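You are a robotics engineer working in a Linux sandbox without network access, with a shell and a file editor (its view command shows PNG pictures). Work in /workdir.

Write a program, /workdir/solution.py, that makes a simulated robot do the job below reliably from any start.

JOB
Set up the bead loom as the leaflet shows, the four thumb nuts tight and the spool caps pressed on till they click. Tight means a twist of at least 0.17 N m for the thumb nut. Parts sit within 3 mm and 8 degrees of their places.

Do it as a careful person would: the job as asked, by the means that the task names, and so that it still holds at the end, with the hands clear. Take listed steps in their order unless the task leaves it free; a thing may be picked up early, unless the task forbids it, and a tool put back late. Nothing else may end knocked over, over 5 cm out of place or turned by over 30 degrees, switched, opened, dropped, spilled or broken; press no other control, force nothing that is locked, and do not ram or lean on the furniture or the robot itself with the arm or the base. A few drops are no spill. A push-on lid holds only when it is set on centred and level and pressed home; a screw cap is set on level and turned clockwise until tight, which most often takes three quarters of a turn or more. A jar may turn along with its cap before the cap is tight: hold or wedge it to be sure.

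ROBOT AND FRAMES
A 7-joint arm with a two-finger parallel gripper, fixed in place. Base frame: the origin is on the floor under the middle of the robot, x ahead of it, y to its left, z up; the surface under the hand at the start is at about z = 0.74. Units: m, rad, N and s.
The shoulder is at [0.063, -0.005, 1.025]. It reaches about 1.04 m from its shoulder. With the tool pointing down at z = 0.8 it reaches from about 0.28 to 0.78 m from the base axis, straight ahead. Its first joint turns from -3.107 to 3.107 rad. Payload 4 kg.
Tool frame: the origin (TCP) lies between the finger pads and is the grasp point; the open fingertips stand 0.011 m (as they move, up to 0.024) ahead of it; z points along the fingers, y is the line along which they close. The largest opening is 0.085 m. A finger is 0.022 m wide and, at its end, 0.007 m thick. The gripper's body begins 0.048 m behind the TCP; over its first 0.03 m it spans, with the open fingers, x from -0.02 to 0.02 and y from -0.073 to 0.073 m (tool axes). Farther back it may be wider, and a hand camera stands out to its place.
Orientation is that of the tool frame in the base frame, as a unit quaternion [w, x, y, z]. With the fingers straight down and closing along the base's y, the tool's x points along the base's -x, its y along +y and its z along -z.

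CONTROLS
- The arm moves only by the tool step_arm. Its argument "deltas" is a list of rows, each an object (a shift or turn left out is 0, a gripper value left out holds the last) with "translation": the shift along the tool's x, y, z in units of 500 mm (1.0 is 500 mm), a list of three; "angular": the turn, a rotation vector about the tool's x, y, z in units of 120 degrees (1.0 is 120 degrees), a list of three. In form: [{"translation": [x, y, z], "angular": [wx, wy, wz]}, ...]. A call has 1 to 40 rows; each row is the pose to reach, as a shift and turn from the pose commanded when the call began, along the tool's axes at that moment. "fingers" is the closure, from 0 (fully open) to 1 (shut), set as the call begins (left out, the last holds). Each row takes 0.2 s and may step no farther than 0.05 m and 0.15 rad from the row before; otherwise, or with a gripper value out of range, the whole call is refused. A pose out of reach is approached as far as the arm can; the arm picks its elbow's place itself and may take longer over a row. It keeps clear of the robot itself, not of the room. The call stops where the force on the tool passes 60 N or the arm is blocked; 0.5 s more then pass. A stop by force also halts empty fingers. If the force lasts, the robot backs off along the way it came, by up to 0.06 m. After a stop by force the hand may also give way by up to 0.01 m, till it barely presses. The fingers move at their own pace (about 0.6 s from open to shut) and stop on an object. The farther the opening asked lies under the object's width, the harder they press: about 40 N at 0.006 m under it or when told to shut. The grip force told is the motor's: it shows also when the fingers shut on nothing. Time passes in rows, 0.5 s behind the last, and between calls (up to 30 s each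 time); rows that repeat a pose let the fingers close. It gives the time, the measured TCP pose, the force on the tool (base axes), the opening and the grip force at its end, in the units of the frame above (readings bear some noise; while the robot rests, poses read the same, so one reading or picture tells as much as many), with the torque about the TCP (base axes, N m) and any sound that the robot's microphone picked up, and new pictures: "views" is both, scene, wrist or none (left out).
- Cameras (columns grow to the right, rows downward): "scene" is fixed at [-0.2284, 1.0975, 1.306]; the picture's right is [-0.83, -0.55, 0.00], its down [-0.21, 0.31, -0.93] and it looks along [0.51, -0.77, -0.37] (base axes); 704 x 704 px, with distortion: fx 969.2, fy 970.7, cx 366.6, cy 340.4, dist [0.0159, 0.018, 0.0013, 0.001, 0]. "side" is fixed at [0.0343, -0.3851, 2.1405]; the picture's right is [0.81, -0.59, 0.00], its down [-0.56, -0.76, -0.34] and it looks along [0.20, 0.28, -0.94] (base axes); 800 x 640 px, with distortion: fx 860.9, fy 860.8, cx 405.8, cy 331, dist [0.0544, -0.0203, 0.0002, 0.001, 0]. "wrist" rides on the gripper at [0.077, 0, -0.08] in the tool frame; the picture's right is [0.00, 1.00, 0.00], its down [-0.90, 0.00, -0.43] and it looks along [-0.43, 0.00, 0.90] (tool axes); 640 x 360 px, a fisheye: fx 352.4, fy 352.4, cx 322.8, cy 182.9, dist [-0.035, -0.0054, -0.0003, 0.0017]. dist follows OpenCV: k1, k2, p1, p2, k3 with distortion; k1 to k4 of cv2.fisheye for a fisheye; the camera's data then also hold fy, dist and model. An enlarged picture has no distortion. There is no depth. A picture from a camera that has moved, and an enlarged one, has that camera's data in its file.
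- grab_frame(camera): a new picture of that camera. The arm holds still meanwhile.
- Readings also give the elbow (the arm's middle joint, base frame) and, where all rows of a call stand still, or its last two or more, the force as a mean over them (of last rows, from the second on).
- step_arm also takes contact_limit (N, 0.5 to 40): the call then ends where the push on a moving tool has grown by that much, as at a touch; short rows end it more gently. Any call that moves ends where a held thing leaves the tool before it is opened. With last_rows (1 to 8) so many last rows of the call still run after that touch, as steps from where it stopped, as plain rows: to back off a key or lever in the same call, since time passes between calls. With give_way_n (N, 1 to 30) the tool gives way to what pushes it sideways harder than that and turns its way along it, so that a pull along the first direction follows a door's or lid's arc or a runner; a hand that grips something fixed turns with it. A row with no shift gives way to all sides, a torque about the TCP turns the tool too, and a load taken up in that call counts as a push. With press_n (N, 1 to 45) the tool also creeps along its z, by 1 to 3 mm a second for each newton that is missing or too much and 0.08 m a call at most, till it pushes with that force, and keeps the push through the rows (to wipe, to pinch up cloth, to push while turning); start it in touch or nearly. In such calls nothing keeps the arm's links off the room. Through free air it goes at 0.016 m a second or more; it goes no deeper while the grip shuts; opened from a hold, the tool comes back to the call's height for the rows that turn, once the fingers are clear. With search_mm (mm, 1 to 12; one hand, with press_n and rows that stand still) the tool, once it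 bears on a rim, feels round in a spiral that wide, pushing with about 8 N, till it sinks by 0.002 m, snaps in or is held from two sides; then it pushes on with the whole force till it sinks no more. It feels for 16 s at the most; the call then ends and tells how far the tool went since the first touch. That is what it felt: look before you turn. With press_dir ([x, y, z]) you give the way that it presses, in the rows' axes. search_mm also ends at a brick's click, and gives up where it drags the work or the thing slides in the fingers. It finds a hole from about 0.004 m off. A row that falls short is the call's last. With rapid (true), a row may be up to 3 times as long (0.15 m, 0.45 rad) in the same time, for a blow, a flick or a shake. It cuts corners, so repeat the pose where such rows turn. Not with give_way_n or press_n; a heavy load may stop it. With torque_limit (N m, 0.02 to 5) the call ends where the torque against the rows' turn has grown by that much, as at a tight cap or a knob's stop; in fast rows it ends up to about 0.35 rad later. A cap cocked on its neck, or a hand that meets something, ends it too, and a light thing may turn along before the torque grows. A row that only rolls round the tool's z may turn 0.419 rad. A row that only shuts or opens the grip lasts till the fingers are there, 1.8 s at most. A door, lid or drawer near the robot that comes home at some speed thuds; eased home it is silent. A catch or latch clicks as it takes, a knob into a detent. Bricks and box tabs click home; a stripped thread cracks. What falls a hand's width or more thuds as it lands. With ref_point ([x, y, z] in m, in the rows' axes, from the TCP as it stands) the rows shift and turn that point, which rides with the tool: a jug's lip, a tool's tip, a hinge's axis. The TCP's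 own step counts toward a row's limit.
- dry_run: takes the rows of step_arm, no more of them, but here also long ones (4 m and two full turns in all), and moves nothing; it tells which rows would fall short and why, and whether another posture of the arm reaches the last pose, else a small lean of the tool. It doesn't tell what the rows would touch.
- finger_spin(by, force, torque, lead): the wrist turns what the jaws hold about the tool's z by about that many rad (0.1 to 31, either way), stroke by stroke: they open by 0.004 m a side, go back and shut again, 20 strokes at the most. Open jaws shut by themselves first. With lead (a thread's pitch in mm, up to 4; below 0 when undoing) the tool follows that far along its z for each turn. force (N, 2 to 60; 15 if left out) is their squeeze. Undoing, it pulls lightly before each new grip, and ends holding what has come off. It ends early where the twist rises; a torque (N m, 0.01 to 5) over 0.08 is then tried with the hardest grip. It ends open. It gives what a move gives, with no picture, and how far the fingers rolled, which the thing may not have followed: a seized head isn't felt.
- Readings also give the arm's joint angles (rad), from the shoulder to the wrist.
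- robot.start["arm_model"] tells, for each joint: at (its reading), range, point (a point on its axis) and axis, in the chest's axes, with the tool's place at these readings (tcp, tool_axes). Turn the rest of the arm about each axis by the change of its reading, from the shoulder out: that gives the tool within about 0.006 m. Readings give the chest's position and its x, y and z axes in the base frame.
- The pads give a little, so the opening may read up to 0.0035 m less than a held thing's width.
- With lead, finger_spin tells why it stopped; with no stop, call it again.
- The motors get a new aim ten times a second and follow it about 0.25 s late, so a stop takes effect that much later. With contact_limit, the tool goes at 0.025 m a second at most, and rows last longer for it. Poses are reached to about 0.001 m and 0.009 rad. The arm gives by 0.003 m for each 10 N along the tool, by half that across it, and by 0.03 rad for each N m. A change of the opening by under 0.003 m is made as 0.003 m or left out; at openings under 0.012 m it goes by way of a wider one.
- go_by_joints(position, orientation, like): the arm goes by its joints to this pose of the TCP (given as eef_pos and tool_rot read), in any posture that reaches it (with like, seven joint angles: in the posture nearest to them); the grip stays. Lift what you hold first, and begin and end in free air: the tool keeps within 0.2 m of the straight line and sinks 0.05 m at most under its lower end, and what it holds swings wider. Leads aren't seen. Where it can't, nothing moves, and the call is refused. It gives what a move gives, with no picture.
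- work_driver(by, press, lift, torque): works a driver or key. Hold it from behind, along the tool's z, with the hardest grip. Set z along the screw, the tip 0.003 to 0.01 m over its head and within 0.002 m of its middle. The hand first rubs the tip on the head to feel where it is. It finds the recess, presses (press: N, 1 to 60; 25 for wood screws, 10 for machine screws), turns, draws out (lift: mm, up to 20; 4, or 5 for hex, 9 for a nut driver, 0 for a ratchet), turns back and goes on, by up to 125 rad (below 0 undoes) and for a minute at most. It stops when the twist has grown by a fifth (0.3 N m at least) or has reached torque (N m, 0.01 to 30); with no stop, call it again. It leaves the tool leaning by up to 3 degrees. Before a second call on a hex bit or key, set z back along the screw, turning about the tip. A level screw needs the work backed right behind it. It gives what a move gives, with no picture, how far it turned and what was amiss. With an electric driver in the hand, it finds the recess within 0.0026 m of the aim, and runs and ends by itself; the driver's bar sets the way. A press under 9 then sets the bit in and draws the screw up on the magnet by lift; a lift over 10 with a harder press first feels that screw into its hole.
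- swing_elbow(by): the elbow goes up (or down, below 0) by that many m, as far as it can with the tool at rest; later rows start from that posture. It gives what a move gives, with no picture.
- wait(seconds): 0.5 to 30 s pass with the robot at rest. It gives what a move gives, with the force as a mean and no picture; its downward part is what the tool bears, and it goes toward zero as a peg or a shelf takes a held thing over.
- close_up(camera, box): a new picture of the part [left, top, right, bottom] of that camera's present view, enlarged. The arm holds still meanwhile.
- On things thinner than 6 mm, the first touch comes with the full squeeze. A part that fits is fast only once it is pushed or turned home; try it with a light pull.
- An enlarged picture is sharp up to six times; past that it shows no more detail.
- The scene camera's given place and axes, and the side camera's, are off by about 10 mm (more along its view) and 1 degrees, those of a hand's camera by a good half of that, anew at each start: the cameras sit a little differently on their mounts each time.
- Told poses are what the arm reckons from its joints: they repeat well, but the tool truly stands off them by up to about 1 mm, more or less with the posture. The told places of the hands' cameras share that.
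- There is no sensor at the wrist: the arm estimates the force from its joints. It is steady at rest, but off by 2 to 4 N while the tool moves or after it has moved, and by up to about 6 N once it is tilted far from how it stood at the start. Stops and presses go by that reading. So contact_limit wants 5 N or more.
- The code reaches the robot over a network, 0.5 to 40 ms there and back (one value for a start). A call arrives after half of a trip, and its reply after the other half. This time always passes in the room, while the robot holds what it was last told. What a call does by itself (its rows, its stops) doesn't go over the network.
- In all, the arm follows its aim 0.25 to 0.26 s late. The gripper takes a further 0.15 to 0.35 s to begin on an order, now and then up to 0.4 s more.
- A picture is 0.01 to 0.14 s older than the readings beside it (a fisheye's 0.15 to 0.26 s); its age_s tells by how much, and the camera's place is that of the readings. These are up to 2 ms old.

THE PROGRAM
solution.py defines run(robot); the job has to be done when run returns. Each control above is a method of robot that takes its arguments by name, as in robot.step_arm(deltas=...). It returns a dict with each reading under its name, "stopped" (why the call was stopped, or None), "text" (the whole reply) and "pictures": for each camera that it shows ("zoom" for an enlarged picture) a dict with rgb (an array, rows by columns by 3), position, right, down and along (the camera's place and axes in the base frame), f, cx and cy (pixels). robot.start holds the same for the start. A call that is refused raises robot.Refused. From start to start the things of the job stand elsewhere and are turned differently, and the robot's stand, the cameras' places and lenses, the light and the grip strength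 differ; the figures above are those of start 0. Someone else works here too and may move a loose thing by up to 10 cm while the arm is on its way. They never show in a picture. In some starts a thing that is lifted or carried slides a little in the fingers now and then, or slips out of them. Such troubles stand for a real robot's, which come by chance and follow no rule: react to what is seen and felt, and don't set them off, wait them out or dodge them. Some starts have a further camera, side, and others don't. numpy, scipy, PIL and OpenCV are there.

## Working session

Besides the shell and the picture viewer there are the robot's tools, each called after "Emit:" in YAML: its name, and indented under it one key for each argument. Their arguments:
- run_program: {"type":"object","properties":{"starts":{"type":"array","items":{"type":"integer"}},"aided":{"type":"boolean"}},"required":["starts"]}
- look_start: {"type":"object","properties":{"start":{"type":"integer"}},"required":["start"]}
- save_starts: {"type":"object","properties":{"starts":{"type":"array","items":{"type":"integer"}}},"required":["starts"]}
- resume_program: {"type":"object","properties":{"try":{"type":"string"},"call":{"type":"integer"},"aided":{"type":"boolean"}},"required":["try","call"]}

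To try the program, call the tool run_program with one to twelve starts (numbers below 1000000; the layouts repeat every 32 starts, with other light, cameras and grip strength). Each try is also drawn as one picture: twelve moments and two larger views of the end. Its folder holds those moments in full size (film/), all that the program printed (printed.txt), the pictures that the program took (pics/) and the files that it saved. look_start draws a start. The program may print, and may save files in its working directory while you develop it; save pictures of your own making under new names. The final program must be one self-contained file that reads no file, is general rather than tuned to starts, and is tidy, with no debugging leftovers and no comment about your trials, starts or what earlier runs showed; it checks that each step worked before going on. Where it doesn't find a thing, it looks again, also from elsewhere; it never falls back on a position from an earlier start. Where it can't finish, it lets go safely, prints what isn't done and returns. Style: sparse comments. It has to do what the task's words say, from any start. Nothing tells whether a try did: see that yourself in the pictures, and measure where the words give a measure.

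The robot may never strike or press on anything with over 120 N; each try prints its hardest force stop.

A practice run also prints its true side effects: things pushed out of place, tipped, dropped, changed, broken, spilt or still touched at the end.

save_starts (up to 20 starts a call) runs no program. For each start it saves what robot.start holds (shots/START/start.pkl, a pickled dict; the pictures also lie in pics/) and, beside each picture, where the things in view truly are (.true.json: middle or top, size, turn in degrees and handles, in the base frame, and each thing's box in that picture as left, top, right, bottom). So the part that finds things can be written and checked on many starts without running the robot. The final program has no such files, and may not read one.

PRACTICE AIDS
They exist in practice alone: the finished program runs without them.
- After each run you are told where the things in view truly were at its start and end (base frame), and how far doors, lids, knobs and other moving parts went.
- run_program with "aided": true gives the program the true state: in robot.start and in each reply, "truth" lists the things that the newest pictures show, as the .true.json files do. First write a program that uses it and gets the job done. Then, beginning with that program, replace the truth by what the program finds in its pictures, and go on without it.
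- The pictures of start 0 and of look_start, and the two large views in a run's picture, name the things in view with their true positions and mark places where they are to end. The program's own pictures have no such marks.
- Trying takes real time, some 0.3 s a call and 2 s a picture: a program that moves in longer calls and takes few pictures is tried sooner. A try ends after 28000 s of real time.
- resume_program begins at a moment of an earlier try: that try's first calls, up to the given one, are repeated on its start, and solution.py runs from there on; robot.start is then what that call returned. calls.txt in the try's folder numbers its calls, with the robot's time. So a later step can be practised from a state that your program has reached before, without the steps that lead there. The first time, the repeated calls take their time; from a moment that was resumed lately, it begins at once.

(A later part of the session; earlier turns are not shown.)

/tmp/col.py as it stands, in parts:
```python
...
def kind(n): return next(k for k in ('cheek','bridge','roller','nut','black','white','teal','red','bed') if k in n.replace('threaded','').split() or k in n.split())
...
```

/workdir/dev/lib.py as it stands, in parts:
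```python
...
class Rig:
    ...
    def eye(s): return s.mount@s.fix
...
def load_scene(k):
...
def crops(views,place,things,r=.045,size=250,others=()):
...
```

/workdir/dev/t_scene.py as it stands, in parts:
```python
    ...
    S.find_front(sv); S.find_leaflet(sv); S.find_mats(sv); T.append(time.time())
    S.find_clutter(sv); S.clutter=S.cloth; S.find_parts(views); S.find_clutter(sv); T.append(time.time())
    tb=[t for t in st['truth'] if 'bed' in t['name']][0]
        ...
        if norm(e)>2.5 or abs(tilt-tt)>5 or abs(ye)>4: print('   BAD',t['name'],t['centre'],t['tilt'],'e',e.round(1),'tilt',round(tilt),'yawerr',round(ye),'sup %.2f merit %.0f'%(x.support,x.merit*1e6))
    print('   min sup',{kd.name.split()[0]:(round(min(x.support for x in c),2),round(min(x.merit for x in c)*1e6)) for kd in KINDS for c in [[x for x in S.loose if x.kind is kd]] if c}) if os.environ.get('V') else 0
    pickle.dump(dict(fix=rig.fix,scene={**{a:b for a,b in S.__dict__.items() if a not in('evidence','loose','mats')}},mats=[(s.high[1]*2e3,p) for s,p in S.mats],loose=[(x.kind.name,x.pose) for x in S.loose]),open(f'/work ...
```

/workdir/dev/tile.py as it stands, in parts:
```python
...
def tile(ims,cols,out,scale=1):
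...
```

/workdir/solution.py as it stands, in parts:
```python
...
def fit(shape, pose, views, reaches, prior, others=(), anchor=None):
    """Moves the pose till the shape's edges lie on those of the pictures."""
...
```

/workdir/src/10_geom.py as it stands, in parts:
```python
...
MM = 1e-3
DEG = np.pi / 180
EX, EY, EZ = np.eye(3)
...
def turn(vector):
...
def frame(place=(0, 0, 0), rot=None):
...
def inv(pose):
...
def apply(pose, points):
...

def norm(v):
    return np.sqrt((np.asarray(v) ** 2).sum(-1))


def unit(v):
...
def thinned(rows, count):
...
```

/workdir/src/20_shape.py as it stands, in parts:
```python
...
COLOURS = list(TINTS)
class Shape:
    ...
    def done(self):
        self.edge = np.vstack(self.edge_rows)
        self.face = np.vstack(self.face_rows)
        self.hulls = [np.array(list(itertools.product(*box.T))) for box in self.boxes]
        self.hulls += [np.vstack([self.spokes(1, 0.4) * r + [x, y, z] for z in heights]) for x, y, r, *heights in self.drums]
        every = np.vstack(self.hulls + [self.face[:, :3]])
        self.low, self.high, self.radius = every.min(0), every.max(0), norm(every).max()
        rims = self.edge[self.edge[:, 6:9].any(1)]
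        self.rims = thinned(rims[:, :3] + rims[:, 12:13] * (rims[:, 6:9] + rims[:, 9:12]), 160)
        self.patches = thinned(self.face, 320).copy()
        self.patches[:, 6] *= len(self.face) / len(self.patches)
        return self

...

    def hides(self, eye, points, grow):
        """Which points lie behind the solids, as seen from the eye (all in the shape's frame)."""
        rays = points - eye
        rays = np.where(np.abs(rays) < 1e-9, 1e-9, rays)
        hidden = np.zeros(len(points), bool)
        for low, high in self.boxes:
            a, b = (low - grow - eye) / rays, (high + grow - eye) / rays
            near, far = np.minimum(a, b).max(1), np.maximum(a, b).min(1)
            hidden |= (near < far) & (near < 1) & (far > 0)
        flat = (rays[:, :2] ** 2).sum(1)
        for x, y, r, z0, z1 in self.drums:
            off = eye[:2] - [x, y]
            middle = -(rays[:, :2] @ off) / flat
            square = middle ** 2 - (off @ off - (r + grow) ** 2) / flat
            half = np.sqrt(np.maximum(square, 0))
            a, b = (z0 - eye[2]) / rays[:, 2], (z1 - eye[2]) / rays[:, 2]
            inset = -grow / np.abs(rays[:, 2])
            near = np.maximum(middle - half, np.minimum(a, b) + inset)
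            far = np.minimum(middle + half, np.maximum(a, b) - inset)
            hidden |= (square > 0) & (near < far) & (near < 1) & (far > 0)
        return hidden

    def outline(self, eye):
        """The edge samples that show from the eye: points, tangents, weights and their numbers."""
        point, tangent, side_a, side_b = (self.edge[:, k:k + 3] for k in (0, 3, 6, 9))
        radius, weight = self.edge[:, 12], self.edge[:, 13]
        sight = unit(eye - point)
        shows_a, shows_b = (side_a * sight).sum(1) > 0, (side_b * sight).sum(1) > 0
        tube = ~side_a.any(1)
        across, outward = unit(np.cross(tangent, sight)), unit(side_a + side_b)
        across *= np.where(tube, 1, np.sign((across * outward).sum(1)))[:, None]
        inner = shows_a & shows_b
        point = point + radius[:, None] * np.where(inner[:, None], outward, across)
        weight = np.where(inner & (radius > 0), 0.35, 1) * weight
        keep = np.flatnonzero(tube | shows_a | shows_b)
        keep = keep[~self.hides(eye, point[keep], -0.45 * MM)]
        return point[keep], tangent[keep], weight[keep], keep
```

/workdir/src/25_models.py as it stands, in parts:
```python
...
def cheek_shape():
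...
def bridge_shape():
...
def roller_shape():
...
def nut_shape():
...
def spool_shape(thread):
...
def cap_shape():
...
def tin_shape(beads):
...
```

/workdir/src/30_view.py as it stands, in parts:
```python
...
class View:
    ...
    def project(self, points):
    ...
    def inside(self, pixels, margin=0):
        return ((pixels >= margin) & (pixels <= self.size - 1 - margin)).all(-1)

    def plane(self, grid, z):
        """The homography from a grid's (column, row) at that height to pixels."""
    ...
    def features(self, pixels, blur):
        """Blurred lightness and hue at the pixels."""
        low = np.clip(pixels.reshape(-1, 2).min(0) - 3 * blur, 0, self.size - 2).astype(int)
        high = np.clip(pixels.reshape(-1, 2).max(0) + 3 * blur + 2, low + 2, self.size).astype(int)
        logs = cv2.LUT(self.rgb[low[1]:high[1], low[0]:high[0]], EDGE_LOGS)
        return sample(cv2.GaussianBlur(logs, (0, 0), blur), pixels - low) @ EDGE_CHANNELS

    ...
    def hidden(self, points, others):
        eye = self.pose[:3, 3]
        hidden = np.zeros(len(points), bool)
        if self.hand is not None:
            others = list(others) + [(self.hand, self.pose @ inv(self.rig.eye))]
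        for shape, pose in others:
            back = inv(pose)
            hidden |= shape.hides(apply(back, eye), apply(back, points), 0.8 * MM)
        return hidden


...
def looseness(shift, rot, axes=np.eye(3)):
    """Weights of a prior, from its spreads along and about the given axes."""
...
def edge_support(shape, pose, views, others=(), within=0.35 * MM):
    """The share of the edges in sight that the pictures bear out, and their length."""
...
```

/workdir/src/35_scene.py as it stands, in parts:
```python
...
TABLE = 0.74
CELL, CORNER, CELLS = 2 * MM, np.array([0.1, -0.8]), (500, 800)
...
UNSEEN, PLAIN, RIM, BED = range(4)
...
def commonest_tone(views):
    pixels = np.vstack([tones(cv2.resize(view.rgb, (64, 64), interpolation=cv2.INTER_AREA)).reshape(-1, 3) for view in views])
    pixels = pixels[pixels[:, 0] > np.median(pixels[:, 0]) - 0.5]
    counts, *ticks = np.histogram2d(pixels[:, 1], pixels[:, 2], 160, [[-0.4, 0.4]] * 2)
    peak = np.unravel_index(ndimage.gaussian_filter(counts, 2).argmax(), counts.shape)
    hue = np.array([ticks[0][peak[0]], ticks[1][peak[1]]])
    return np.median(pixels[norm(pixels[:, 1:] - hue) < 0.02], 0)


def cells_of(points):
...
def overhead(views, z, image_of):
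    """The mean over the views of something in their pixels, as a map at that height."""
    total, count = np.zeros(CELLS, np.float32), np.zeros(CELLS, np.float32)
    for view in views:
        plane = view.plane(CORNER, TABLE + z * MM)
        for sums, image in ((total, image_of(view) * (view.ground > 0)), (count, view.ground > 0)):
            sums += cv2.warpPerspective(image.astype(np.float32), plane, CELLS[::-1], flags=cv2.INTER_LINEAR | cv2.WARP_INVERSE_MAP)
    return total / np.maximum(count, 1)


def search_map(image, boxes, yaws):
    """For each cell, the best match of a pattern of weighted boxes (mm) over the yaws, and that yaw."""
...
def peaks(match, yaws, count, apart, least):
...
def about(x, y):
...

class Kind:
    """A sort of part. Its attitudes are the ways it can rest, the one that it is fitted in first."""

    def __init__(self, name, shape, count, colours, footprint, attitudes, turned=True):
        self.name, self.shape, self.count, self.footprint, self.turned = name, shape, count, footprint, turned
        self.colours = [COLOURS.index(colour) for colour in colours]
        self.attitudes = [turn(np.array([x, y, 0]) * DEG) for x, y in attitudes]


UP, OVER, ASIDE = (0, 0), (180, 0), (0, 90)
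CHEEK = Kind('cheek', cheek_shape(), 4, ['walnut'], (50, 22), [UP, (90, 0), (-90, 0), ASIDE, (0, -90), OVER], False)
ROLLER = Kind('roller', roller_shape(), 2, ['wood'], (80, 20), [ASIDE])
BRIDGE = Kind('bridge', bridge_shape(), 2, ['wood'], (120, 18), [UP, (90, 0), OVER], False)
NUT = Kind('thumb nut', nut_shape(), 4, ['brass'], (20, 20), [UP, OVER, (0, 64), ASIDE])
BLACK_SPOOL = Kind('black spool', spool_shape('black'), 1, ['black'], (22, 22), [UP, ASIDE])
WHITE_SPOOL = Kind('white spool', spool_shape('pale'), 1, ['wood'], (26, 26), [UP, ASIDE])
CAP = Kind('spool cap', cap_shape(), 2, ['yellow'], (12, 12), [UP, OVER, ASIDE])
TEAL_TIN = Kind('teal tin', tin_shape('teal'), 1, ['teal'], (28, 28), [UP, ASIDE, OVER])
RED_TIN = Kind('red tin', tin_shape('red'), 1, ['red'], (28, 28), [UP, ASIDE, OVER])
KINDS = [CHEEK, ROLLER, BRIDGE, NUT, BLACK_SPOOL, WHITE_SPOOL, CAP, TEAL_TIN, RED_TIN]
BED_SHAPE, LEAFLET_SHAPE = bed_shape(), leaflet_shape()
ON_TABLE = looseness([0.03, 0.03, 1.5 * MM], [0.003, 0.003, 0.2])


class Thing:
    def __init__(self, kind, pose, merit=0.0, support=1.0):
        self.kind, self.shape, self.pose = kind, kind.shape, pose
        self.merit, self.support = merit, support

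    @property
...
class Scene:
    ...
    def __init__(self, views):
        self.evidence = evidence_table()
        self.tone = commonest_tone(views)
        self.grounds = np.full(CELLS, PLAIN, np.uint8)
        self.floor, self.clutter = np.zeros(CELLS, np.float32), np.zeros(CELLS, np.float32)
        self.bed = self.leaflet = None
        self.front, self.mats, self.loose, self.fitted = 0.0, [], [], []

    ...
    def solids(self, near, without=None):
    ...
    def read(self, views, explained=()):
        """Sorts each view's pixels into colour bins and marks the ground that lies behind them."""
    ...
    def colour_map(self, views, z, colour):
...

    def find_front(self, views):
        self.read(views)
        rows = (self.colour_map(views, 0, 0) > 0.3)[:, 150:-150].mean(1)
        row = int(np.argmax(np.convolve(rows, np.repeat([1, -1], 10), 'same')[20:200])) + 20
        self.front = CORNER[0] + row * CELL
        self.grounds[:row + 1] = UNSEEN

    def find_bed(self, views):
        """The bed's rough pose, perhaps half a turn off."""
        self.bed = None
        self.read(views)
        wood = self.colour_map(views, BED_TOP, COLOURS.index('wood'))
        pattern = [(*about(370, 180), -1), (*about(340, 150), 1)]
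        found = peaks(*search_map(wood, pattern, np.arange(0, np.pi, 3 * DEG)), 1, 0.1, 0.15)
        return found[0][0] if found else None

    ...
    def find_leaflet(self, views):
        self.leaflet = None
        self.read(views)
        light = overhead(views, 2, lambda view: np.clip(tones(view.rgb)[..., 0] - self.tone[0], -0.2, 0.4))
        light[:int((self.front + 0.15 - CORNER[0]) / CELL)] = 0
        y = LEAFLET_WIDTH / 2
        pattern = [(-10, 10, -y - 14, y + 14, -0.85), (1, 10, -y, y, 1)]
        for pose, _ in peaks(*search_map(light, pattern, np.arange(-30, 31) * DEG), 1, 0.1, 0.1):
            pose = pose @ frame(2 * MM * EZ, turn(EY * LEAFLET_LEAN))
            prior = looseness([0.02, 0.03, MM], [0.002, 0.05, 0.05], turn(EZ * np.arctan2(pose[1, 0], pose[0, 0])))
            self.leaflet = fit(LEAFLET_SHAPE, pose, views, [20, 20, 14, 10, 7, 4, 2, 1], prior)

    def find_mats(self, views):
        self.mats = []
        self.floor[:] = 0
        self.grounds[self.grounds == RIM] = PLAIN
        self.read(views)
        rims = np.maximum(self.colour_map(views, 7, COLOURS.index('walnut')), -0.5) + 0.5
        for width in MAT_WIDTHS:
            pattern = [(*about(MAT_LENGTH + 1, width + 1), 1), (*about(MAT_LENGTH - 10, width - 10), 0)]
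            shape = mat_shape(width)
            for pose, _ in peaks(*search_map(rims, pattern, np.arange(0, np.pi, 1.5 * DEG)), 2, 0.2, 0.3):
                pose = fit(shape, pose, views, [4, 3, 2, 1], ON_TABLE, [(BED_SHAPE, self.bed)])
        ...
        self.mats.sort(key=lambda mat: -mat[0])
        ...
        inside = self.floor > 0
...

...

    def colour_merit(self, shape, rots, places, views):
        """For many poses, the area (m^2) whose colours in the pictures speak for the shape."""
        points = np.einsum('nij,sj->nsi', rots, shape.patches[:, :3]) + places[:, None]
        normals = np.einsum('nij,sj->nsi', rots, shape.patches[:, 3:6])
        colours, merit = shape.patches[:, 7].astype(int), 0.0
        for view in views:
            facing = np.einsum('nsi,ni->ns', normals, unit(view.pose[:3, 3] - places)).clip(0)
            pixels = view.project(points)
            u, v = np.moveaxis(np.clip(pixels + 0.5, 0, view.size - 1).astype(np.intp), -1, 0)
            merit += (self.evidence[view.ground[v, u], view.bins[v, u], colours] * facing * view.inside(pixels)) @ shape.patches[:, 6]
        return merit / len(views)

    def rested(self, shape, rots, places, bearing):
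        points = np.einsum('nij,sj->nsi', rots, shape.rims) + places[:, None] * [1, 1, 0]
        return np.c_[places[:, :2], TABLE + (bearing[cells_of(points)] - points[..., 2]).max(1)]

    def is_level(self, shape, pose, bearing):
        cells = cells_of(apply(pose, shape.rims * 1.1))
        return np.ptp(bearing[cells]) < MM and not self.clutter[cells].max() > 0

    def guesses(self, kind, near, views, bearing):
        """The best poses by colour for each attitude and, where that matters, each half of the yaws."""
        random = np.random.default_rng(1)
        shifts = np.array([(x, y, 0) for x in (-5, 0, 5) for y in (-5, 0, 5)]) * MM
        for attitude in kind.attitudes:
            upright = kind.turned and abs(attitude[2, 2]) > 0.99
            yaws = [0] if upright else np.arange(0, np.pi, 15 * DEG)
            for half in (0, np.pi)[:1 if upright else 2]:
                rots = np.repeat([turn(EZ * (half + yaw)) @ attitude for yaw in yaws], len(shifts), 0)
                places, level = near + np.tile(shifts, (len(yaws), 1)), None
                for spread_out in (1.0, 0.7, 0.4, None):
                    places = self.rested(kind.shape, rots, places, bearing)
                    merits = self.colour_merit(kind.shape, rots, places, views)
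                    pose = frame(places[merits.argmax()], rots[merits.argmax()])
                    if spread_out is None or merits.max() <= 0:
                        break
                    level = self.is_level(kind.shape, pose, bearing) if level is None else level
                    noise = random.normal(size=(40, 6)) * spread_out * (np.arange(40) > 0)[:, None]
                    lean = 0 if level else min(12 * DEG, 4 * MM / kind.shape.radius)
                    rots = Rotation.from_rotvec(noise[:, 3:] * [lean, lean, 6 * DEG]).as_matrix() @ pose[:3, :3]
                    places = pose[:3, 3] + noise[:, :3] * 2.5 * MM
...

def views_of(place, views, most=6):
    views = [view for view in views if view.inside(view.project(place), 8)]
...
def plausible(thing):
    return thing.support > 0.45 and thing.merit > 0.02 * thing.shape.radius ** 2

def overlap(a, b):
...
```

View /tmp/s.png

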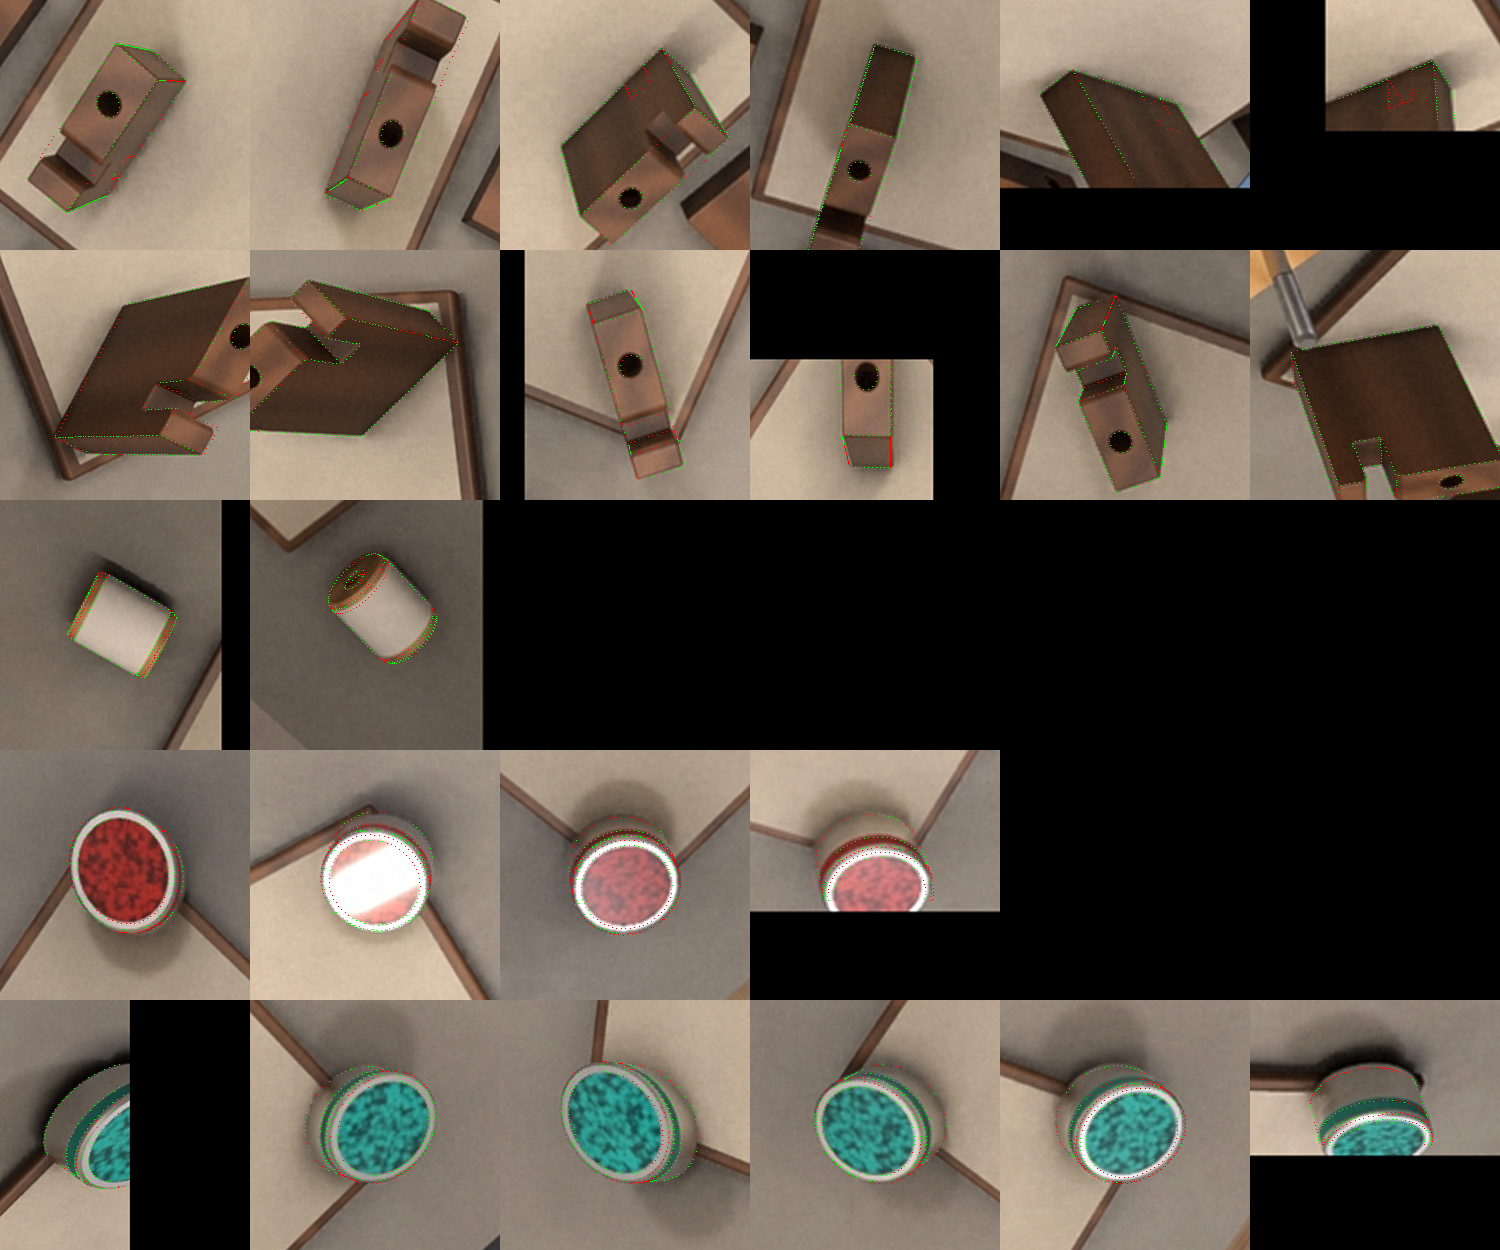

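```bash
cd /workdir && python3 - <<'EOF'
s=open('src/35_scene.py').read()
a=s.index("class Kind:"); b=s.index("BED_SHAPE, LEAFLET_SHAPE")
s=s[:a]+'''class Kind:
    """A sort of part, with the attitudes that it can rest in and the half turns that keep its rough outline."""

    def __init__(self, name, shape, count, colour, footprint, attitudes, flips=()):
        self.name, self.shape, self.count, self.footprint = name, shape, count, footprint
        self.colour = COLOURS.index(colour)
        self.attitudes = [turn(np.array([x, y, 0]) * DEG) for x, y in attitudes]
        self.flips = [np.eye(4)] + [frame(rot=turn(axis * np.pi)) for axis in flips]
        self.turned = not shape.boxes


UP, OVER, FLAT, ASIDE = (0, 0), (180, 0), (90, 0), (0, 90)
CHEEK = Kind('cheek', cheek_shape(), 4, 'walnut', (50, 22), [UP, FLAT, ASIDE], [EX, EY, EZ])
ROLLER = Kind('roller', roller_shape(), 2, 'wood', (80, 20), [ASIDE])
BRIDGE = Kind('bridge', bridge_shape(), 2, 'wood', (120, 18), [UP, FLAT], [EX])
NUT = Kind('thumb nut', nut_shape(), 4, 'brass', (20, 20), [UP, OVER, (0, 64), (0, -64), ASIDE, (0, -90)])
BLACK_SPOOL = Kind('black spool', spool_shape('black'), 1, 'black', (22, 22), [UP, ASIDE])
WHITE_SPOOL = Kind('white spool', spool_shape('pale'), 1, 'wood', (34, 34), [UP, ASIDE])
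CAP = Kind('spool cap', cap_shape(), 2, 'yellow', (12, 12), [UP, ASIDE], [EX])
TEAL_TIN = Kind('teal tin', tin_shape('teal'), 1, 'teal', (28, 28), [UP, ASIDE], [EX])
RED_TIN = Kind('red tin', tin_shape('red'), 1, 'red', (28, 28), [UP, ASIDE], [EX])
LARGE_KINDS, SMALL_KINDS = [CHEEK, ROLLER, BRIDGE, TEAL_TIN, RED_TIN], [NUT, BLACK_SPOOL, WHITE_SPOOL, CAP]
KINDS = LARGE_KINDS + SMALL_KINDS
'''+s[b:]
a=s.index("    def colour_merit("); b=s.index("def views_of(")
s=s[:a]+'''    def colour_merit(self, shape, rots, places, views):
        """For many poses, the area (m^2) whose colours in the pictures speak for the shape."""
        points = shape.patches[:, :3] @ rots.swapaxes(1, 2) + places[:, None]
        colours, merit = shape.patches[:, 7].astype(int), np.zeros(len(rots))
        for view in views:
            facing = (unit(view.pose[:3, 3] - places)[:, None] @ rots)[:, 0] @ shape.patches[:, 3:6].T
            which, patch = np.nonzero(facing > 0)
            pixels = view.project(points[which, patch])
            u, v = np.clip(pixels + 0.5, 0, view.size - 1).astype(np.intp).T
            evidence = self.evidence[view.ground[v, u], view.bins[v, u], colours[patch]] * view.inside(pixels)
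            merit += np.bincount(which, evidence * facing[which, patch] * shape.patches[patch, 6], len(rots))
        return merit / len(views)

    def guesses(self, kind, near, views):
        """For each attitude, the best pose by colour, and whether the ground is level there."""
        random, shape, bearing = np.random.default_rng(1), kind.shape, self.bearing()
        shifts = np.array([(x, y, 0) for x in (-5, 0, 5) for y in (-5, 0, 5)]) * MM
        for attitude in kind.attitudes:
            yaws = [0] if kind.turned and abs(attitude[2, 2]) > 0.99 else np.arange(0, np.pi, 15 * DEG)
            rots = np.repeat([turn(EZ * yaw) @ attitude for yaw in yaws], len(shifts), 0)
            places, level = near + np.tile(shifts, (len(yaws), 1)), None
            for scatter in (1.0, 0.8, 0.6, 0.4, None):
                rims = shape.rims @ rots.swapaxes(1, 2) + places[:, None] * [1, 1, 0]
                places[:, 2] = TABLE + (bearing[cells_of(rims)] - rims[..., 2]).max(1)
                merits = self.colour_merit(shape, rots, places, views)
                pose = frame(places[merits.argmax()], rots[merits.argmax()])
                if scatter is None or merits.max() < -0.1 * shape.radius ** 2:
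                    break
                under = cells_of(apply(pose, shape.rims * 1.1))
                level = np.ptp(bearing[under]) < MM and not self.cloth[under].any() and level is not False
                noise = random.normal(size=(40, 6)) * scatter * (np.arange(40) > 0)[:, None]
                lean = 0 if level else min(12 * DEG, 4 * MM / shape.radius)
                rots = Rotation.from_rotvec(noise[:, 3:] * [lean, lean, 6 * DEG]).as_matrix() @ pose[:3, :3]
                places, level = pose[:3, 3] + noise[:, :3] * 3 * MM, bool(level)
            yield merits.max(), pose, level

    def weighed(self, kind, pose, views, others):
        thing = Thing(kind, pose)
        thing.support, length = edge_support(kind.shape, pose, views, others)
        thing.colours = self.colour_merit(kind.shape, pose[None, :3, :3], pose[None, :3, 3], views)[0]
        thing.merit = thing.colours + 6 * MM * (thing.support - 0.4) * length / len(views)
        return thing

    def recognise(self, kind, near, views, others):
        """The thing of that kind that best explains the pictures near a place, or None."""
        views = views_of(near, views)
        guesses = list(self.guesses(kind, near, views)) if views else []
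        found = []
        for merit, pose, level in guesses:
            if merit > max(0.0, 0.6 * max(guess[0] for guess in guesses)):
                prior = looseness([4 * MM, 4 * MM, 0.5 * MM], [0.005, 0.005, 0.2]) if level else looseness(3 * MM, 0.2)
                rough = fit(kind.shape, pose, views, [3, 2.5, 2, 1.5], prior, others)
                for flip in kind.flips:
                    fitted = fit(kind.shape, rough @ flip, views, [1.5, 1, 0.7, 0.5], prior, others, pose @ flip)
                    found.append(self.weighed(kind, fitted, views, others))
        return max(found, key=lambda thing: thing.merit, default=None)

    def missing(self, kind):
        return kind.count - sum(thing.kind is kind for thing in self.things)

    def candidates(self, kind, views):
        colours = self.colour_map(views, 12, kind.colour).clip(0)
        yaws = np.arange(0, np.pi, np.pi if kind.footprint[0] == kind.footprint[1] else 12 * DEG)
        matches = search_map(colours, [(*about(*kind.footprint), 1)], yaws)
        for seed, _ in peaks(*matches, self.missing(kind) + 1, min(kind.shape.radius + 5 * MM, 35 * MM), 0.02):
            near = seed[:3, 3] + 12 * MM * EZ
            thing = self.recognise(kind, near, views, self.solids(near))
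            if thing and plausible(thing):
                yield thing

    def find_parts(self, views):
        """Takes the best explanations first, till each kind has its number."""
        self.loose = []
        for kinds in (LARGE_KINDS, LARGE_KINDS, SMALL_KINDS, SMALL_KINDS, KINDS):
            kinds = [kind for kind in kinds if self.missing(kind)]
            if kinds:
                self.read(views, self.things)
                candidates = [thing for kind in kinds for thing in self.candidates(kind, views)]
                for thing in sorted(candidates, key=lambda thing: -thing.merit):
                    if self.missing(thing.kind) and not any(overlap(thing, other) for other in self.things):
                        self.loose.append(thing)


'''+s[b:]
s=s.replace('''    return thing.support > 0.45 and thing.merit > 0.02 * thing.shape.radius ** 2''','''    return thing.support > 0.4 and thing.colours > 0.08 * thing.shape.radius ** 2''')
s=s.replace('''    def __init__(self, kind, pose, merit=0.0, support=1.0):
        self.kind, self.shape, self.pose = kind, kind.shape, pose
        self.merit, self.support = merit, support
''','''    def __init__(self, kind, pose):
        self.kind, self.shape, self.pose = kind, kind.shape, pose
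        self.merit = self.colours = self.support = 0.0
''')
s=s.replace("self.floor, self.clutter = np.zeros(CELLS, np.float32), np.zeros(CELLS, np.float32)","self.floor, self.cloth, self.clutter = np.zeros((3, *CELLS), np.float32)")
open('src/35_scene.py','w').write(s)
s=open('src/20_shape.py').read()
s=s.replace("thinned(self.face, 320)","thinned(self.face, 400)")
open('src/20_shape.py','w').write(s)
s=open('dev/t_scene.py').read()
s=s.replace("S.clutter=S.cloth; ","").replace("(round(min(x.support for x in c),2),round(min(x.merit for x in c)*1e6))","(round(min(x.support for x in c),2),round(min(x.colours for x in c)/kd.shape.radius**2,2))")
open('dev/t_scene.py','w').write(s)
EOF
V=1 python3 -m cProfile -s tottime dev/t_scene.py 0 2>&1 | sed 's/np.float64//g' | head -32 | cut -c1-260
```

```text
0 front 0.244 bed err 1.3 0.0 sup 0.76 leaf (array([0.669, 0.004]), (-2.7), (32.9), (0.53)) mats [(0.105), (0.1)] n 14 t [ 2.8  4.4  7.1 28.3]
   BAD loom cheek [0.565, 0.335, 0.779] 0 e [ 79.6  11.5 -31.5] tilt 90 yawerr 177 sup 0.80 merit 3263
   BAD loom cheek [0.548, 0.438, 0.749] 89 e [ 96.6 -91.5  -1.5] tilt 90 yawerr 104 sup 0.80 merit 3263
   BAD loom cheek [0.57, 0.214, 0.779] 0 e [ 74.6 132.5 -31.5] tilt 90 yawerr -42 sup 0.80 merit 3263
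   MISSING {'name': 'white thread spool', 'centre': [0.314, -0.476, 0.753], 'size': [0.026, 0.026, 0.032], 'yaw': 178.0, 'tilt': 90, 'foot_top_z': [0.737, 0.768]}
   BAD red seed bead tin [0.321, 0.383, 0.76] 0 e [-0.   2.   0.5] tilt 6 yawerr 0 sup 0.55 merit 974
   min sup {'cheek': ((0.8), (1.48)), 'roller': ((0.61), (0.31)), 'bridge': ((0.85), (0.3)), 'teal': ((0.69), (1.35)), 'red': ((0.55), (1.29)), 'thumb': ((0.61), (1.13)), 'black': ((0.71), (1.09)), 'spool': ((0.67), (1.45))}
         5156133 function calls (5139848 primitive calls) in 43.973 seconds

   Ordered by: internal time

   ncalls  tottime  percall  cumtime  percall filename:lineno(function)
   355742    9.998    0.000    9.998    0.000 {method 'reduce' of 'numpy.ufunc' objects}
      444    6.998    0.016    6.998    0.016 {filter2D}
    21445    3.630    0.000    6.524    0.000 src:202(hides)
     1716    3.349    0.002    3.349    0.002 {warpPerspective}
     5744    2.549    0.000   22.975    0.004 src:461(match_edges)
      660    1.642    0.002    1.642    0.002 src:734(<lambda>)
     5421    1.173    0.000    1.173    0.000 {GaussianBlur}
      747    1.050    0.001    2.357    0.003 src:808(colour_merit)
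     5385    0.775    0.000    7.959    0.001 src:426(features)
   102134    0.678    0.000    0.694    0.000 src:36(apply)
     5744    0.666    0.000    2.917    0.001 src:224(outline)
    27740    0.637    0.000    1.251    0.000 src:414(project)
     5385    0.623    0.000    0.623    0.000 {remap}
       17    0.517    0.030    7.603    0.447 src:630(search_map)
       12    0.512    0.043    2.451    0.204 src:715(read)
     5385    0.502    0.000    0.502    0.000 {LUT}
    74711    0.346    0.000    0.713    0.000 src:32(inv)
       36    0.333    0.009    0.333    0.009 {imdecode}
       22    0.311    0.014    5.110    0.232 src:620(overhead)
    54402    0.298    0.000    0.298    0.000 {method 'astype' of 'numpy.ndarray' objects}
```

```bash
cd /workdir && python3 - <<'EOF'
s=open('src/20_shape.py').read()
a=s.index("    def hides(self"); b=s.index("    def outline(self")
s=s[:a]+'''    def hides(self, eye, points, grow):
        """Which points lie behind the solids, as seen from the eye (all in the shape's frame)."""
        rays = np.ascontiguousarray((points - eye).T)
        rays[np.abs(rays) < 1e-9] = 1e-9
        hidden = np.zeros(len(points), bool)
        if self.boxes:
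            low, high = np.array(self.boxes).swapaxes(0, 1) - eye
            a, b = (low - grow)[..., None] / rays, (high + grow)[..., None] / rays
            near, far = np.minimum(a, b).max(1), np.maximum(a, b).min(1)
            hidden |= ((near < far) & (near < 1) & (far > 0)).any(0)
        if self.drums:
            x, y, r, z0, z1 = np.array(self.drums).T[..., None]
            x, y, flat = eye[0] - x, eye[1] - y, rays[0] ** 2 + rays[1] ** 2
            middle = -(rays[0] * x + rays[1] * y) / flat
            half = np.sqrt(np.maximum(middle ** 2 - (x ** 2 + y ** 2 - (r + grow) ** 2) / flat, 0))
            a, b, inset = (z0 - eye[2]) / rays[2], (z1 - eye[2]) / rays[2], -grow / np.abs(rays[2])
            near = np.maximum(middle - half, np.minimum(a, b) + inset)
            far = np.minimum(middle + half, np.maximum(a, b) - inset)
            hidden |= ((near < far) & (near < 1) & (far > 0)).any(0)
        return hidden

'''+s[b:]
open('src/20_shape.py','w').write(s)
s=open('src/10_geom.py').read()
s=s.replace("return np.sqrt((np.asarray(v) ** 2).sum(-1))","return np.sqrt(dot(v, v))")
s=s.replace('''def norm(v):''','''def dot(a, b):
    return np.einsum('...i,...i->...', a, b)


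def norm(v):''')
open('src/10_geom.py','w').write(s)
s=open('src/20_shape.py').read()
s=s.replace("(side_a * sight).sum(1) > 0, (side_b * sight).sum(1) > 0","dot(side_a, sight) > 0, dot(side_b, sight) > 0").replace("np.sign((across * outward).sum(1))","np.sign(dot(across, outward))")
open('src/20_shape.py','w').write(s)
s=open('src/30_view.py').read()
s=s.replace('''        return ((pixels >= margin) & (pixels <= self.size - 1 - margin)).all(-1)''','''        off = np.abs(pixels - (self.size - 1) / 2) - (self.size - 1) / 2 + margin
        return (off[..., 0] <= 0) & (off[..., 1] <= 0)''')
s=s.replace('''        low = np.clip(pixels.reshape(-1, 2).min(0) - 3 * blur, 0, self.size - 2).astype(int)
        high = np.clip(pixels.reshape(-1, 2).max(0) + 3 * blur + 2, low + 2, self.size).astype(int)
''','''        box = np.array(cv2.boundingRect(pixels.reshape(-1, 2).astype(np.float32)))
        low = np.clip(box[:2] - 3 * blur, 0, self.size - 2).astype(int)
        high = np.clip(box[:2] + box[2:] + 3 * blur + 1, low + 2, self.size).astype(int)
''')
s=s.replace('''            back = inv(pose)
            hidden |= shape.hides(apply(back, eye), apply(back, points), 0.8 * MM)
''','''            if (norm(np.cross(sights, pose[:3, 3] - eye)) < shape.radius + MM).any():
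                back = inv(pose)
                hidden |= shape.hides(apply(back, eye), apply(back, points), 0.8 * MM)
''').replace('''        hidden = np.zeros(len(points), bool)
        if self.hand''','''        hidden, sights = np.zeros(len(points), bool), unit(points[::4] - eye)
        if self.hand''')
open('src/30_view.py','w').write(s)
s=open('src/35_scene.py').read()
a=s.index("    def find_front("); b=s.index("    def find_bed(")
s=s[:a]+'''    def find_table(self, views):
        self.grounds[:] = PLAIN
        self.read(views)
        plain = self.colour_map(views, 0, COLOURS.index('plain')) > 0.3
        row = 20 + int(np.argmax(np.convolve(plain[:, 150:-150].mean(1), np.repeat([1, -1], 10), 'same')[20:200]))
        gain = np.cumsum(plain[row + 4:row + 20].mean(0) - 0.5)
        first, last = np.argmin(gain[:CELLS[1] // 2]), CELLS[1] // 2 + np.argmax(gain[CELLS[1] // 2:])
        self.front = CORNER[0] + row * CELL
        self.grounds[:] = UNSEEN
        self.grounds[row + 1:, first + 3:last - 3] = PLAIN

'''+s[b:]
s=s.replace('''        plane = view.plane(CORNER, TABLE + z * MM)
        for sums, image in ((total, image_of(view) * (view.ground > 0)), (count, view.ground > 0)):
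            sums += cv2.warpPerspective(image.astype(np.float32), plane, CELLS[::-1], flags=cv2.INTER_LINEAR | cv2.WARP_INVERSE_MAP)
    return total / np.maximum(count, 1)
''','''        seen = (view.ground > 0).astype(np.float32)
        sums += cv2.warpPerspective(cv2.merge([image_of(view) * seen, seen]), view.plane(CORNER, TABLE + z * MM),
                                    CELLS[::-1], flags=cv2.INTER_LINEAR | cv2.WARP_INVERSE_MAP)
    return sums[..., 0] / np.maximum(sums[..., 1], 1)
''').replace("    total, count = np.zeros(CELLS, np.float32), np.zeros(CELLS, np.float32)\n","    sums = np.zeros((*CELLS, 2), np.float32)\n")
s=s.replace("return np.median(pixels[norm(pixels[:, 1:] - hue) < 0.02], 0)","return np.median(pixels[norm(pixels[:, 1:] - hue) < 0.02], 0).astype(np.float32)")
s=s.replace("np.arange(0, np.pi, 1.5 * DEG)), 2","np.arange(0, np.pi, 2 * DEG)), 2").replace("np.arange(-30, 31) * DEG","np.arange(-30, 31, 1.5) * DEG").replace("np.arange(0, np.pi, 3 * DEG)","np.arange(0, np.pi, 4 * DEG)")
open('src/35_scene.py','w').write(s)
EOF
sed -i 's/find_front/find_table/g' dev/t_scene.py
V=1 python3 -m cProfile -s tottime dev/t_scene.py 0 2>&1 | sed 's/np.float64//g' | head -20 | cut -c1-260
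```

```text
0 front 0.244 bed err 1.3 0.0 sup 0.76 leaf (array([0.666, 0.005]), (-3.6), (33.8), (0.73)) mats [(0.105), (0.1)] n 18 t [ 2.7  2.8  6.4 19.1]
   BAD loom cheek [0.548, 0.438, 0.749] 89 e [ 0.6  0.9 -0.7] tilt 89 yawerr -180 sup 0.69 merit 2475
   BAD white thread spool [0.314, -0.476, 0.753] 90 e [ 2.4 -0.6 -0.3] tilt 90 yawerr 0 sup 0.69 merit 562
   BAD red seed bead tin [0.321, 0.383, 0.76] 0 e [-0.   2.   0.5] tilt 6 yawerr 0 sup 0.55 merit 972
   min sup {'cheek': ((0.69), (0.45)), 'roller': ((0.62), (0.31)), 'bridge': ((0.85), (0.3)), 'teal': ((0.69), (1.37)), 'red': ((0.55), (1.28)), 'thumb': ((0.61), (1.14)), 'black': ((0.71), (1.08)), 'white': ((0.69), (0.26)), 'spool': ((0.67), (1.45))}
         5288408 function calls (5272141 primitive calls) in 32.636 seconds

   Ordered by: internal time

   ncalls  tottime  percall  cumtime  percall filename:lineno(function)
      318    5.580    0.018    5.580    0.018 {filter2D}
      852    5.348    0.006    5.348    0.006 {warpPerspective}
     5073    2.322    0.000   11.827    0.002 src:467(match_edges)
      552    1.539    0.003    1.539    0.003 src:740(<lambda>)
     4750    1.155    0.000    1.155    0.000 {GaussianBlur}
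      435    1.065    0.002    2.269    0.005 src:818(colour_merit)
    85719    0.851    0.000    0.851    0.000 {method 'reduce' of 'numpy.ufunc' objects}
    10584    0.742    0.000    0.995    0.000 src:206(hides)
     4714    0.711    0.000    3.159    0.001 src:430(features)
    70449    0.698    0.000    0.698    0.000 {built-in method numpy._core._multiarray_umath.c_einsum}
```

```bash
cd /workdir
export OMP_NUM_THREADS=1 OPENBLAS_NUM_THREADS=1
(python3 dev/t_scene.py 1 2 3 4 5 6 7 > /tmp/a.txt 2>&1 & python3 dev/t_scene.py 8 9 10 11 12 13 > /tmp/b.txt 2>&1; wait); cat /tmp/a.txt /tmp/b.txt | sed 's/np.float64//g; s/array//g' | cut -c1-200
```

```text
1 front 0.292 bed err 0.8 -0.2 sup 0.82 leaf (([ 0.706, -0.097]), (0.5), (34.6), (0.79)) mats [(0.105), (0.1)] n 18 t [ 2.9  2.7  5.9 18.5]
   BAD spring bridge [0.597, -0.367, 0.757] 0 e [ 0.8  0.5 -5. ] tilt 179 yawerr 0 sup 0.86 merit 2508
   BAD spring bridge [0.52, -0.319, 0.757] 0 e [ 0.5  0.8 -4.2] tilt 180 yawerr 0 sup 0.91 merit 2527
   BAD red seed bead tin [0.359, 0.394, 0.76] 0 e [-1.3  0.7  0.7] tilt 6 yawerr 0 sup 0.65 merit 1289
2 front 0.290 bed err 0.3 0.1 sup 0.77 leaf (([ 0.712, -0.068]), (0.5), (32.6), (0.77)) mats [(0.1), (0.105)] n 18 t [ 2.7  2.7  5.9 17.8]
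3 front 0.292 bed err 0.4 0.3 sup 0.77 leaf (([0.714, 0.08 ]), (-0.0), (34.5), (0.74)) mats [(0.1), (0.105)] n 18 t [ 2.6  2.9  5.8 18.3]
   BAD white thread spool [0.552, -0.342, 0.765] 0 e [ 1.  -2.1 -0.1] tilt 8 yawerr 0 sup 0.57 merit 513
4 front 0.390 bed err 5.4 -0.5 sup 0.43 leaf (([0.813, 0.06 ]), (-1.9), (35.4), (0.57)) mats [] n 3 t [ 2.6  2.2  5.6 43.6]
   BAD loom cheek [0.568, 0.482, 0.779] 0 e [91.4  3.2 -8.9] tilt 0 yawerr -169 sup 0.42 merit 814
   BAD loom cheek [0.758, 0.246, 0.77] 0 e [-9.860e+01  2.392e+02  1.000e-01] tilt 0 yawerr -31 sup 0.42 merit 814
   BAD loom cheek [0.653, 0.487, 0.779] 0 e [ 6.4 -1.8 -8.9] tilt 0 yawerr -1 sup 0.42 merit 814
   BAD loom cheek [0.842, 0.353, 0.77] 0 e [-1.826e+02  1.322e+02  1.000e-01] tilt 0 yawerr 166 sup 0.42 merit 814
   MISSING {'name': 'warp roller', 'centre': [0.525, 0.258, 0.751], 'size': [0.022, 0.12, 0.022], 'yaw': 87.0, 'tilt': 153, 'foot_top_z': [0.736, 0.766]}
   BAD spring bridge [0.715, -0.235, 0.757] 0 e [ 2.5 -0.3 -8.1] tilt 90 yawerr 0 sup 0.47 merit 1107
   MISSING {'name': 'black thread spool', 'centre': [0.422, -0.3, 0.753], 'size': [0.026, 0.026, 0.032], 'yaw': -92.0, 'tilt': 90, 'foot_top_z': [0.737, 0.768]}
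   MISSING {'name': 'teal seed bead tin', 'centre': [0.484, 0.345, 0.76], 'size': [0.038, 0.038, 0.022], 'yaw': 90.0, 'tilt': 0, 'foot_top_z': [0.749, 0.771]}
   MISSING {'name': 'warp roller', 'centre': [0.543, 0.39, 0.76], 'size': [0.022, 0.12, 0.022], 'yaw': 180.0, 'tilt': 4, 'foot_top_z': [0.748, 0.772]}
   BAD spring bridge [0.606, -0.252, 0.757] 0 e [111.5  16.7  -8.1] tilt 90 yawerr 0 sup 0.47 merit 1107
   MISSING {'name': 'white thread spool', 'centre': [0.463, -0.197, 0.765], 'size': [0.026, 0.026, 0.032], 'yaw': -54.0, 'tilt': 0, 'foot_top_z': [0.749, 0.781]}
   BAD red seed bead tin [0.47, 0.449, 0.76] 0 e [-0.2  2.2 -9.3] tilt 0 yawerr 0 sup 0.49 merit 883
   MISSING {'name': 'thumb nut', 'centre': [0.587, -0.113, 0.751], 'size': [0.025, 0.025, 0.016], 'yaw': -66.0, 'tilt': 64, 'foot_top_z': [0.735, 0.768]}
   MISSING {'name': 'thumb nut', 'centre': [0.555, -0.191, 0.757], 'size': [0.025, 0.025, 0.016], 'yaw': -72.0, 'tilt': 0, 'foot_top_z': [0.749, 0.765]}
   MISSING {'name': 'thumb nut', 'centre': [0.666, -0.115, 0.751], 'size': [0.025, 0.025, 0.016], 'yaw': 38.0, 'tilt': 64, 'foot_top_z': [0.732, 0.771]}
5 front 0.390 bed err 0.5 0.3 sup 0.81 leaf (([0.815, 0.13 ]), (-0.1), (33.7), (0.8)) mats [(0.105), (0.1)] n 17 t [ 2.6  2.6  5.7 18.5]
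   BAD loom cheek [0.613, 0.534, 0.779] 0 e [ 1.   1.5 -1.2] tilt 1 yawerr 5 sup 0.54 merit 1255
   MISSING {'name': 'white thread spool', 'centre': [0.537, -0.089, 0.765], 'size': [0.026, 0.026, 0.032], 'yaw': 153.0, 'tilt': 0, 'foot_top_z': [0.749, 0.781]}
6 front 0.290 bed err 5.2 -0.3 sup 0.31 leaf (([ 0.717, -0.022]), (-0.1), (33.3), (0.51)) mats [(0.105), (0.1)] n 1 t [ 2.5  2.7  5.6 40.7]
   MISSING {'name': 'loom cheek', 'centre': [0.385, 0.347, 0.779], 'size': [0.052, 0.016, 0.06], 'yaw': -20.0, 'tilt': 0, 'foot_top_z': [0.749, 0.809]}
   MISSING {'name': 'loom cheek', 'centre': [0.622, 0.293, 0.779], 'size': [0.052, 0.016, 0.06], 'yaw': 89.0, 'tilt': 0, 'foot_top_z': [0.749, 0.809]}
   MISSING {'name': 'loom cheek', 'centre': [0.368, 0.228, 0.779], 'size': [0.052, 0.016, 0.06], 'yaw': -101.0, 'tilt': 0, 'foot_top_z': [0.749, 0.809]}
   MISSING {'name': 'loom cheek', 'centre': [0.593, 0.203, 0.779], 'size': [0.052, 0.016, 0.06], 'yaw': -63.0, 'tilt': 0, 'foot_top_z': [0.749, 0.809]}
   MISSING {'name': 'warp roller', 'centre': [0.536, 0.238, 0.76], 'size': [0.022, 0.12, 0.022], 'yaw': 10.0, 'tilt': 9, 'foot_top_z': [0.747, 0.772]}
   MISSING {'name': 'spring bridge', 'centre': [0.647, -0.358, 0.757], 'size': [0.018, 0.122, 0.016], 'yaw': 55.0, 'tilt': 0, 'foot_top_z': [0.749, 0.765]}
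   MISSING {'name': 'black thread spool', 'centre': [0.576, -0.472, 0.765], 'size': [0.026, 0.026, 0.032], 'yaw': 94.0, 'tilt': 0, 'foot_top_z': [0.749, 0.781]}
   MISSING {'name': 'teal seed bead tin', 'centre': [0.342, 0.168, 0.756], 'size': [0.038, 0.038, 0.022], 'yaw': 90.0, 'tilt': 20, 'foot_top_z': [0.739, 0.773]}
   MISSING {'name': 'warp roller', 'centre': [0.449, 0.252, 0.76], 'size': [0.022, 0.12, 0.022], 'yaw': 179.0, 'tilt': 4, 'foot_top_z': [0.748, 0.772]}
   MISSING {'name': 'spring bridge', 'centre': [0.561, -0.385, 0.757], 'size': [0.018, 0.122, 0.016], 'yaw': -180.0, 'tilt': 0, 'foot_top_z': [0.749, 0.765]}
   MISSING {'name': 'white thread spool', 'centre': [0.455, -0.521, 0.753], 'size': [0.026, 0.026, 0.032], 'yaw': 0.0, 'tilt': 90, 'foot_top_z': [0.735, 0.771]}
   BAD red seed bead tin [0.391, 0.299, 0.76] 0 e [-5.  -1.6 -0. ] tilt 0 yawerr 0 sup 0.43 merit 454
   MISSING {'name': 'thumb nut', 'centre': [0.484, -0.284, 0.757], 'size': [0.025, 0.025, 0.016], 'yaw': 172.0, 'tilt': 0, 'foot_top_z': [0.749, 0.765]}
   MISSING {'name': 'thumb nut', 'centre': [0.504, -0.357, 0.757], 'size': [0.025, 0.025, 0.016], 'yaw': 90.0, 'tilt': 0, 'foot_top_z': [0.749, 0.765]}
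   MISSING {'name': 'thumb nut', 'centre': [0.504, -0.412, 0.757], 'size': [0.025, 0.025, 0.016], 'yaw': 90.0, 'tilt': 0, 'foot_top_z': [0.749, 0.765]}
7 front 0.290 bed err 1.4 -0.1 sup 0.75 leaf (([0.715, 0.079]), (-0.1), (34.3), (0.73)) mats [(0.105), (0.1)] n 17 t [ 2.4  2.7  5.5 15.5]
   BAD loom cheek [0.68, 0.291, 0.748] 90 e [ 2.  -1.6 -0.6] tilt 87 yawerr -2 sup 0.46 merit 1629
   MISSING {'name': 'white thread spool', 'centre': [0.393, -0.15, 0.765], 'size': [0.026, 0.026, 0.032], 'yaw': 114.0, 'tilt': 0, 'foot_top_z': [0.749, 0.781]}
   BAD red seed bead tin [0.391, 0.477, 0.76] 0 e [0.5 0.9 1.3] tilt 7 yawerr 0 sup 0.52 merit 895
8 front 0.240 bed err 0.8 0.2 sup 0.78 leaf (([ 0.664, -0.082]), (0.9), (33.8), (0.74)) mats [(0.105), (0.1)] n 16 t [ 2.9  2.9  6.1 25.9]
   BAD loom cheek [0.366, 0.166, 0.753] 91 e [136.9 209.7  25.6] tilt 0 yawerr 82 sup 0.70 merit 1637
   MISSING {'name': 'white thread spool', 'centre': [0.379, -0.198, 0.753], 'size': [0.026, 0.026, 0.032], 'yaw': -176.0, 'tilt': 90, 'foot_top_z': [0.735, 0.771]}
   BAD red seed bead tin [0.32, 0.366, 0.76] 0 e [-1.9 -0.8  1.6] tilt 5 yawerr 0 sup 0.55 merit 883
9 front 0.290 bed err 0.3 0.3 sup 0.81 leaf (([ 0.704, -0.002]), (-2.2), (31.0), (0.85)) mats [(0.1), (0.105)] n 18 t [ 2.6  2.5  5.7 17.1]
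   BAD spring bridge [0.636, -0.301, 0.757] 0 e [ 0.5 -0.2 -1.3] tilt 6 yawerr 0 sup 0.70 merit 2153
10 front 0.292 bed err 0.6 0.0 sup 0.81 leaf (([0.708, 0.039]), (-3.3), (33.1), (0.5)) mats [(0.105), (0.1)] n 18 t [ 2.7  2.6  5.6 17.6]
   BAD teal seed bead tin [0.34, 0.177, 0.756] 17 e [-1.5 -0.7 -2.6] tilt 9 yawerr 0 sup 0.45 merit 480
   BAD white thread spool [0.638, -0.436, 0.765] 0 e [ 5.9 -8.8 -3.1] tilt 33 yawerr 0 sup 0.41 merit 196
11 front 0.292 bed err 1.9 0.0 sup 0.81 leaf (([0.714, 0.014]), (-4.8), (32.8), (0.55)) mats [(0.105), (0.1)] n 18 t [ 2.7  2.6  5.8 17.7]
   BAD loom cheek [0.553, 0.399, 0.779] 0 e [ 2.  -1.2 -0.9] tilt 0 yawerr 0 sup 0.74 merit 1709
   BAD loom cheek [0.613, 0.375, 0.779] 0 e [ 2.3 -1.5 -0.3] tilt 0 yawerr 0 sup 0.73 merit 1439
   BAD warp roller [0.494, 0.334, 0.76] 4 e [ 1.8 -2.  -0.3] tilt 4 yawerr 0 sup 0.59 merit 1281
12 front 0.292 bed err 1.0 0.0 sup 0.78 leaf (([0.71 , 0.064]), (0.5), (33.4), (0.48)) mats [(0.105), (0.1)] n 17 t [ 2.7  2.9  5.8 24.1]
13 front 0.342 bed err 0.8 -0.3 sup 0.70 leaf (([ 0.755, -0.055]), (2.6), (34.7), (0.67)) mats [(0.105), (0.1)] n 16 t [ 2.6  2.8  5.7 23.6]
   BAD loom cheek [0.803, 0.37, 0.77] 0 e [ 2.8 -1.6 -0.2] tilt 0 yawerr -1 sup 0.46 merit 967
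   BAD loom cheek [0.51, 0.476, 0.748] 90 e [-0.4  3.   1.1] tilt 96 yawerr -1 sup 0.44 merit 2068
   BAD loom cheek [0.734, 0.292, 0.748] 90 e [71.8 76.4 21.8] tilt 0 yawerr 0 sup 0.46 merit 967
   MISSING {'name': 'white thread spool', 'centre': [0.491, -0.182, 0.765], 'size': [0.026, 0.026, 0.032], 'yaw': 146.0, 'tilt': 0, 'foot_top_z': [0.749, 0.781]}
```

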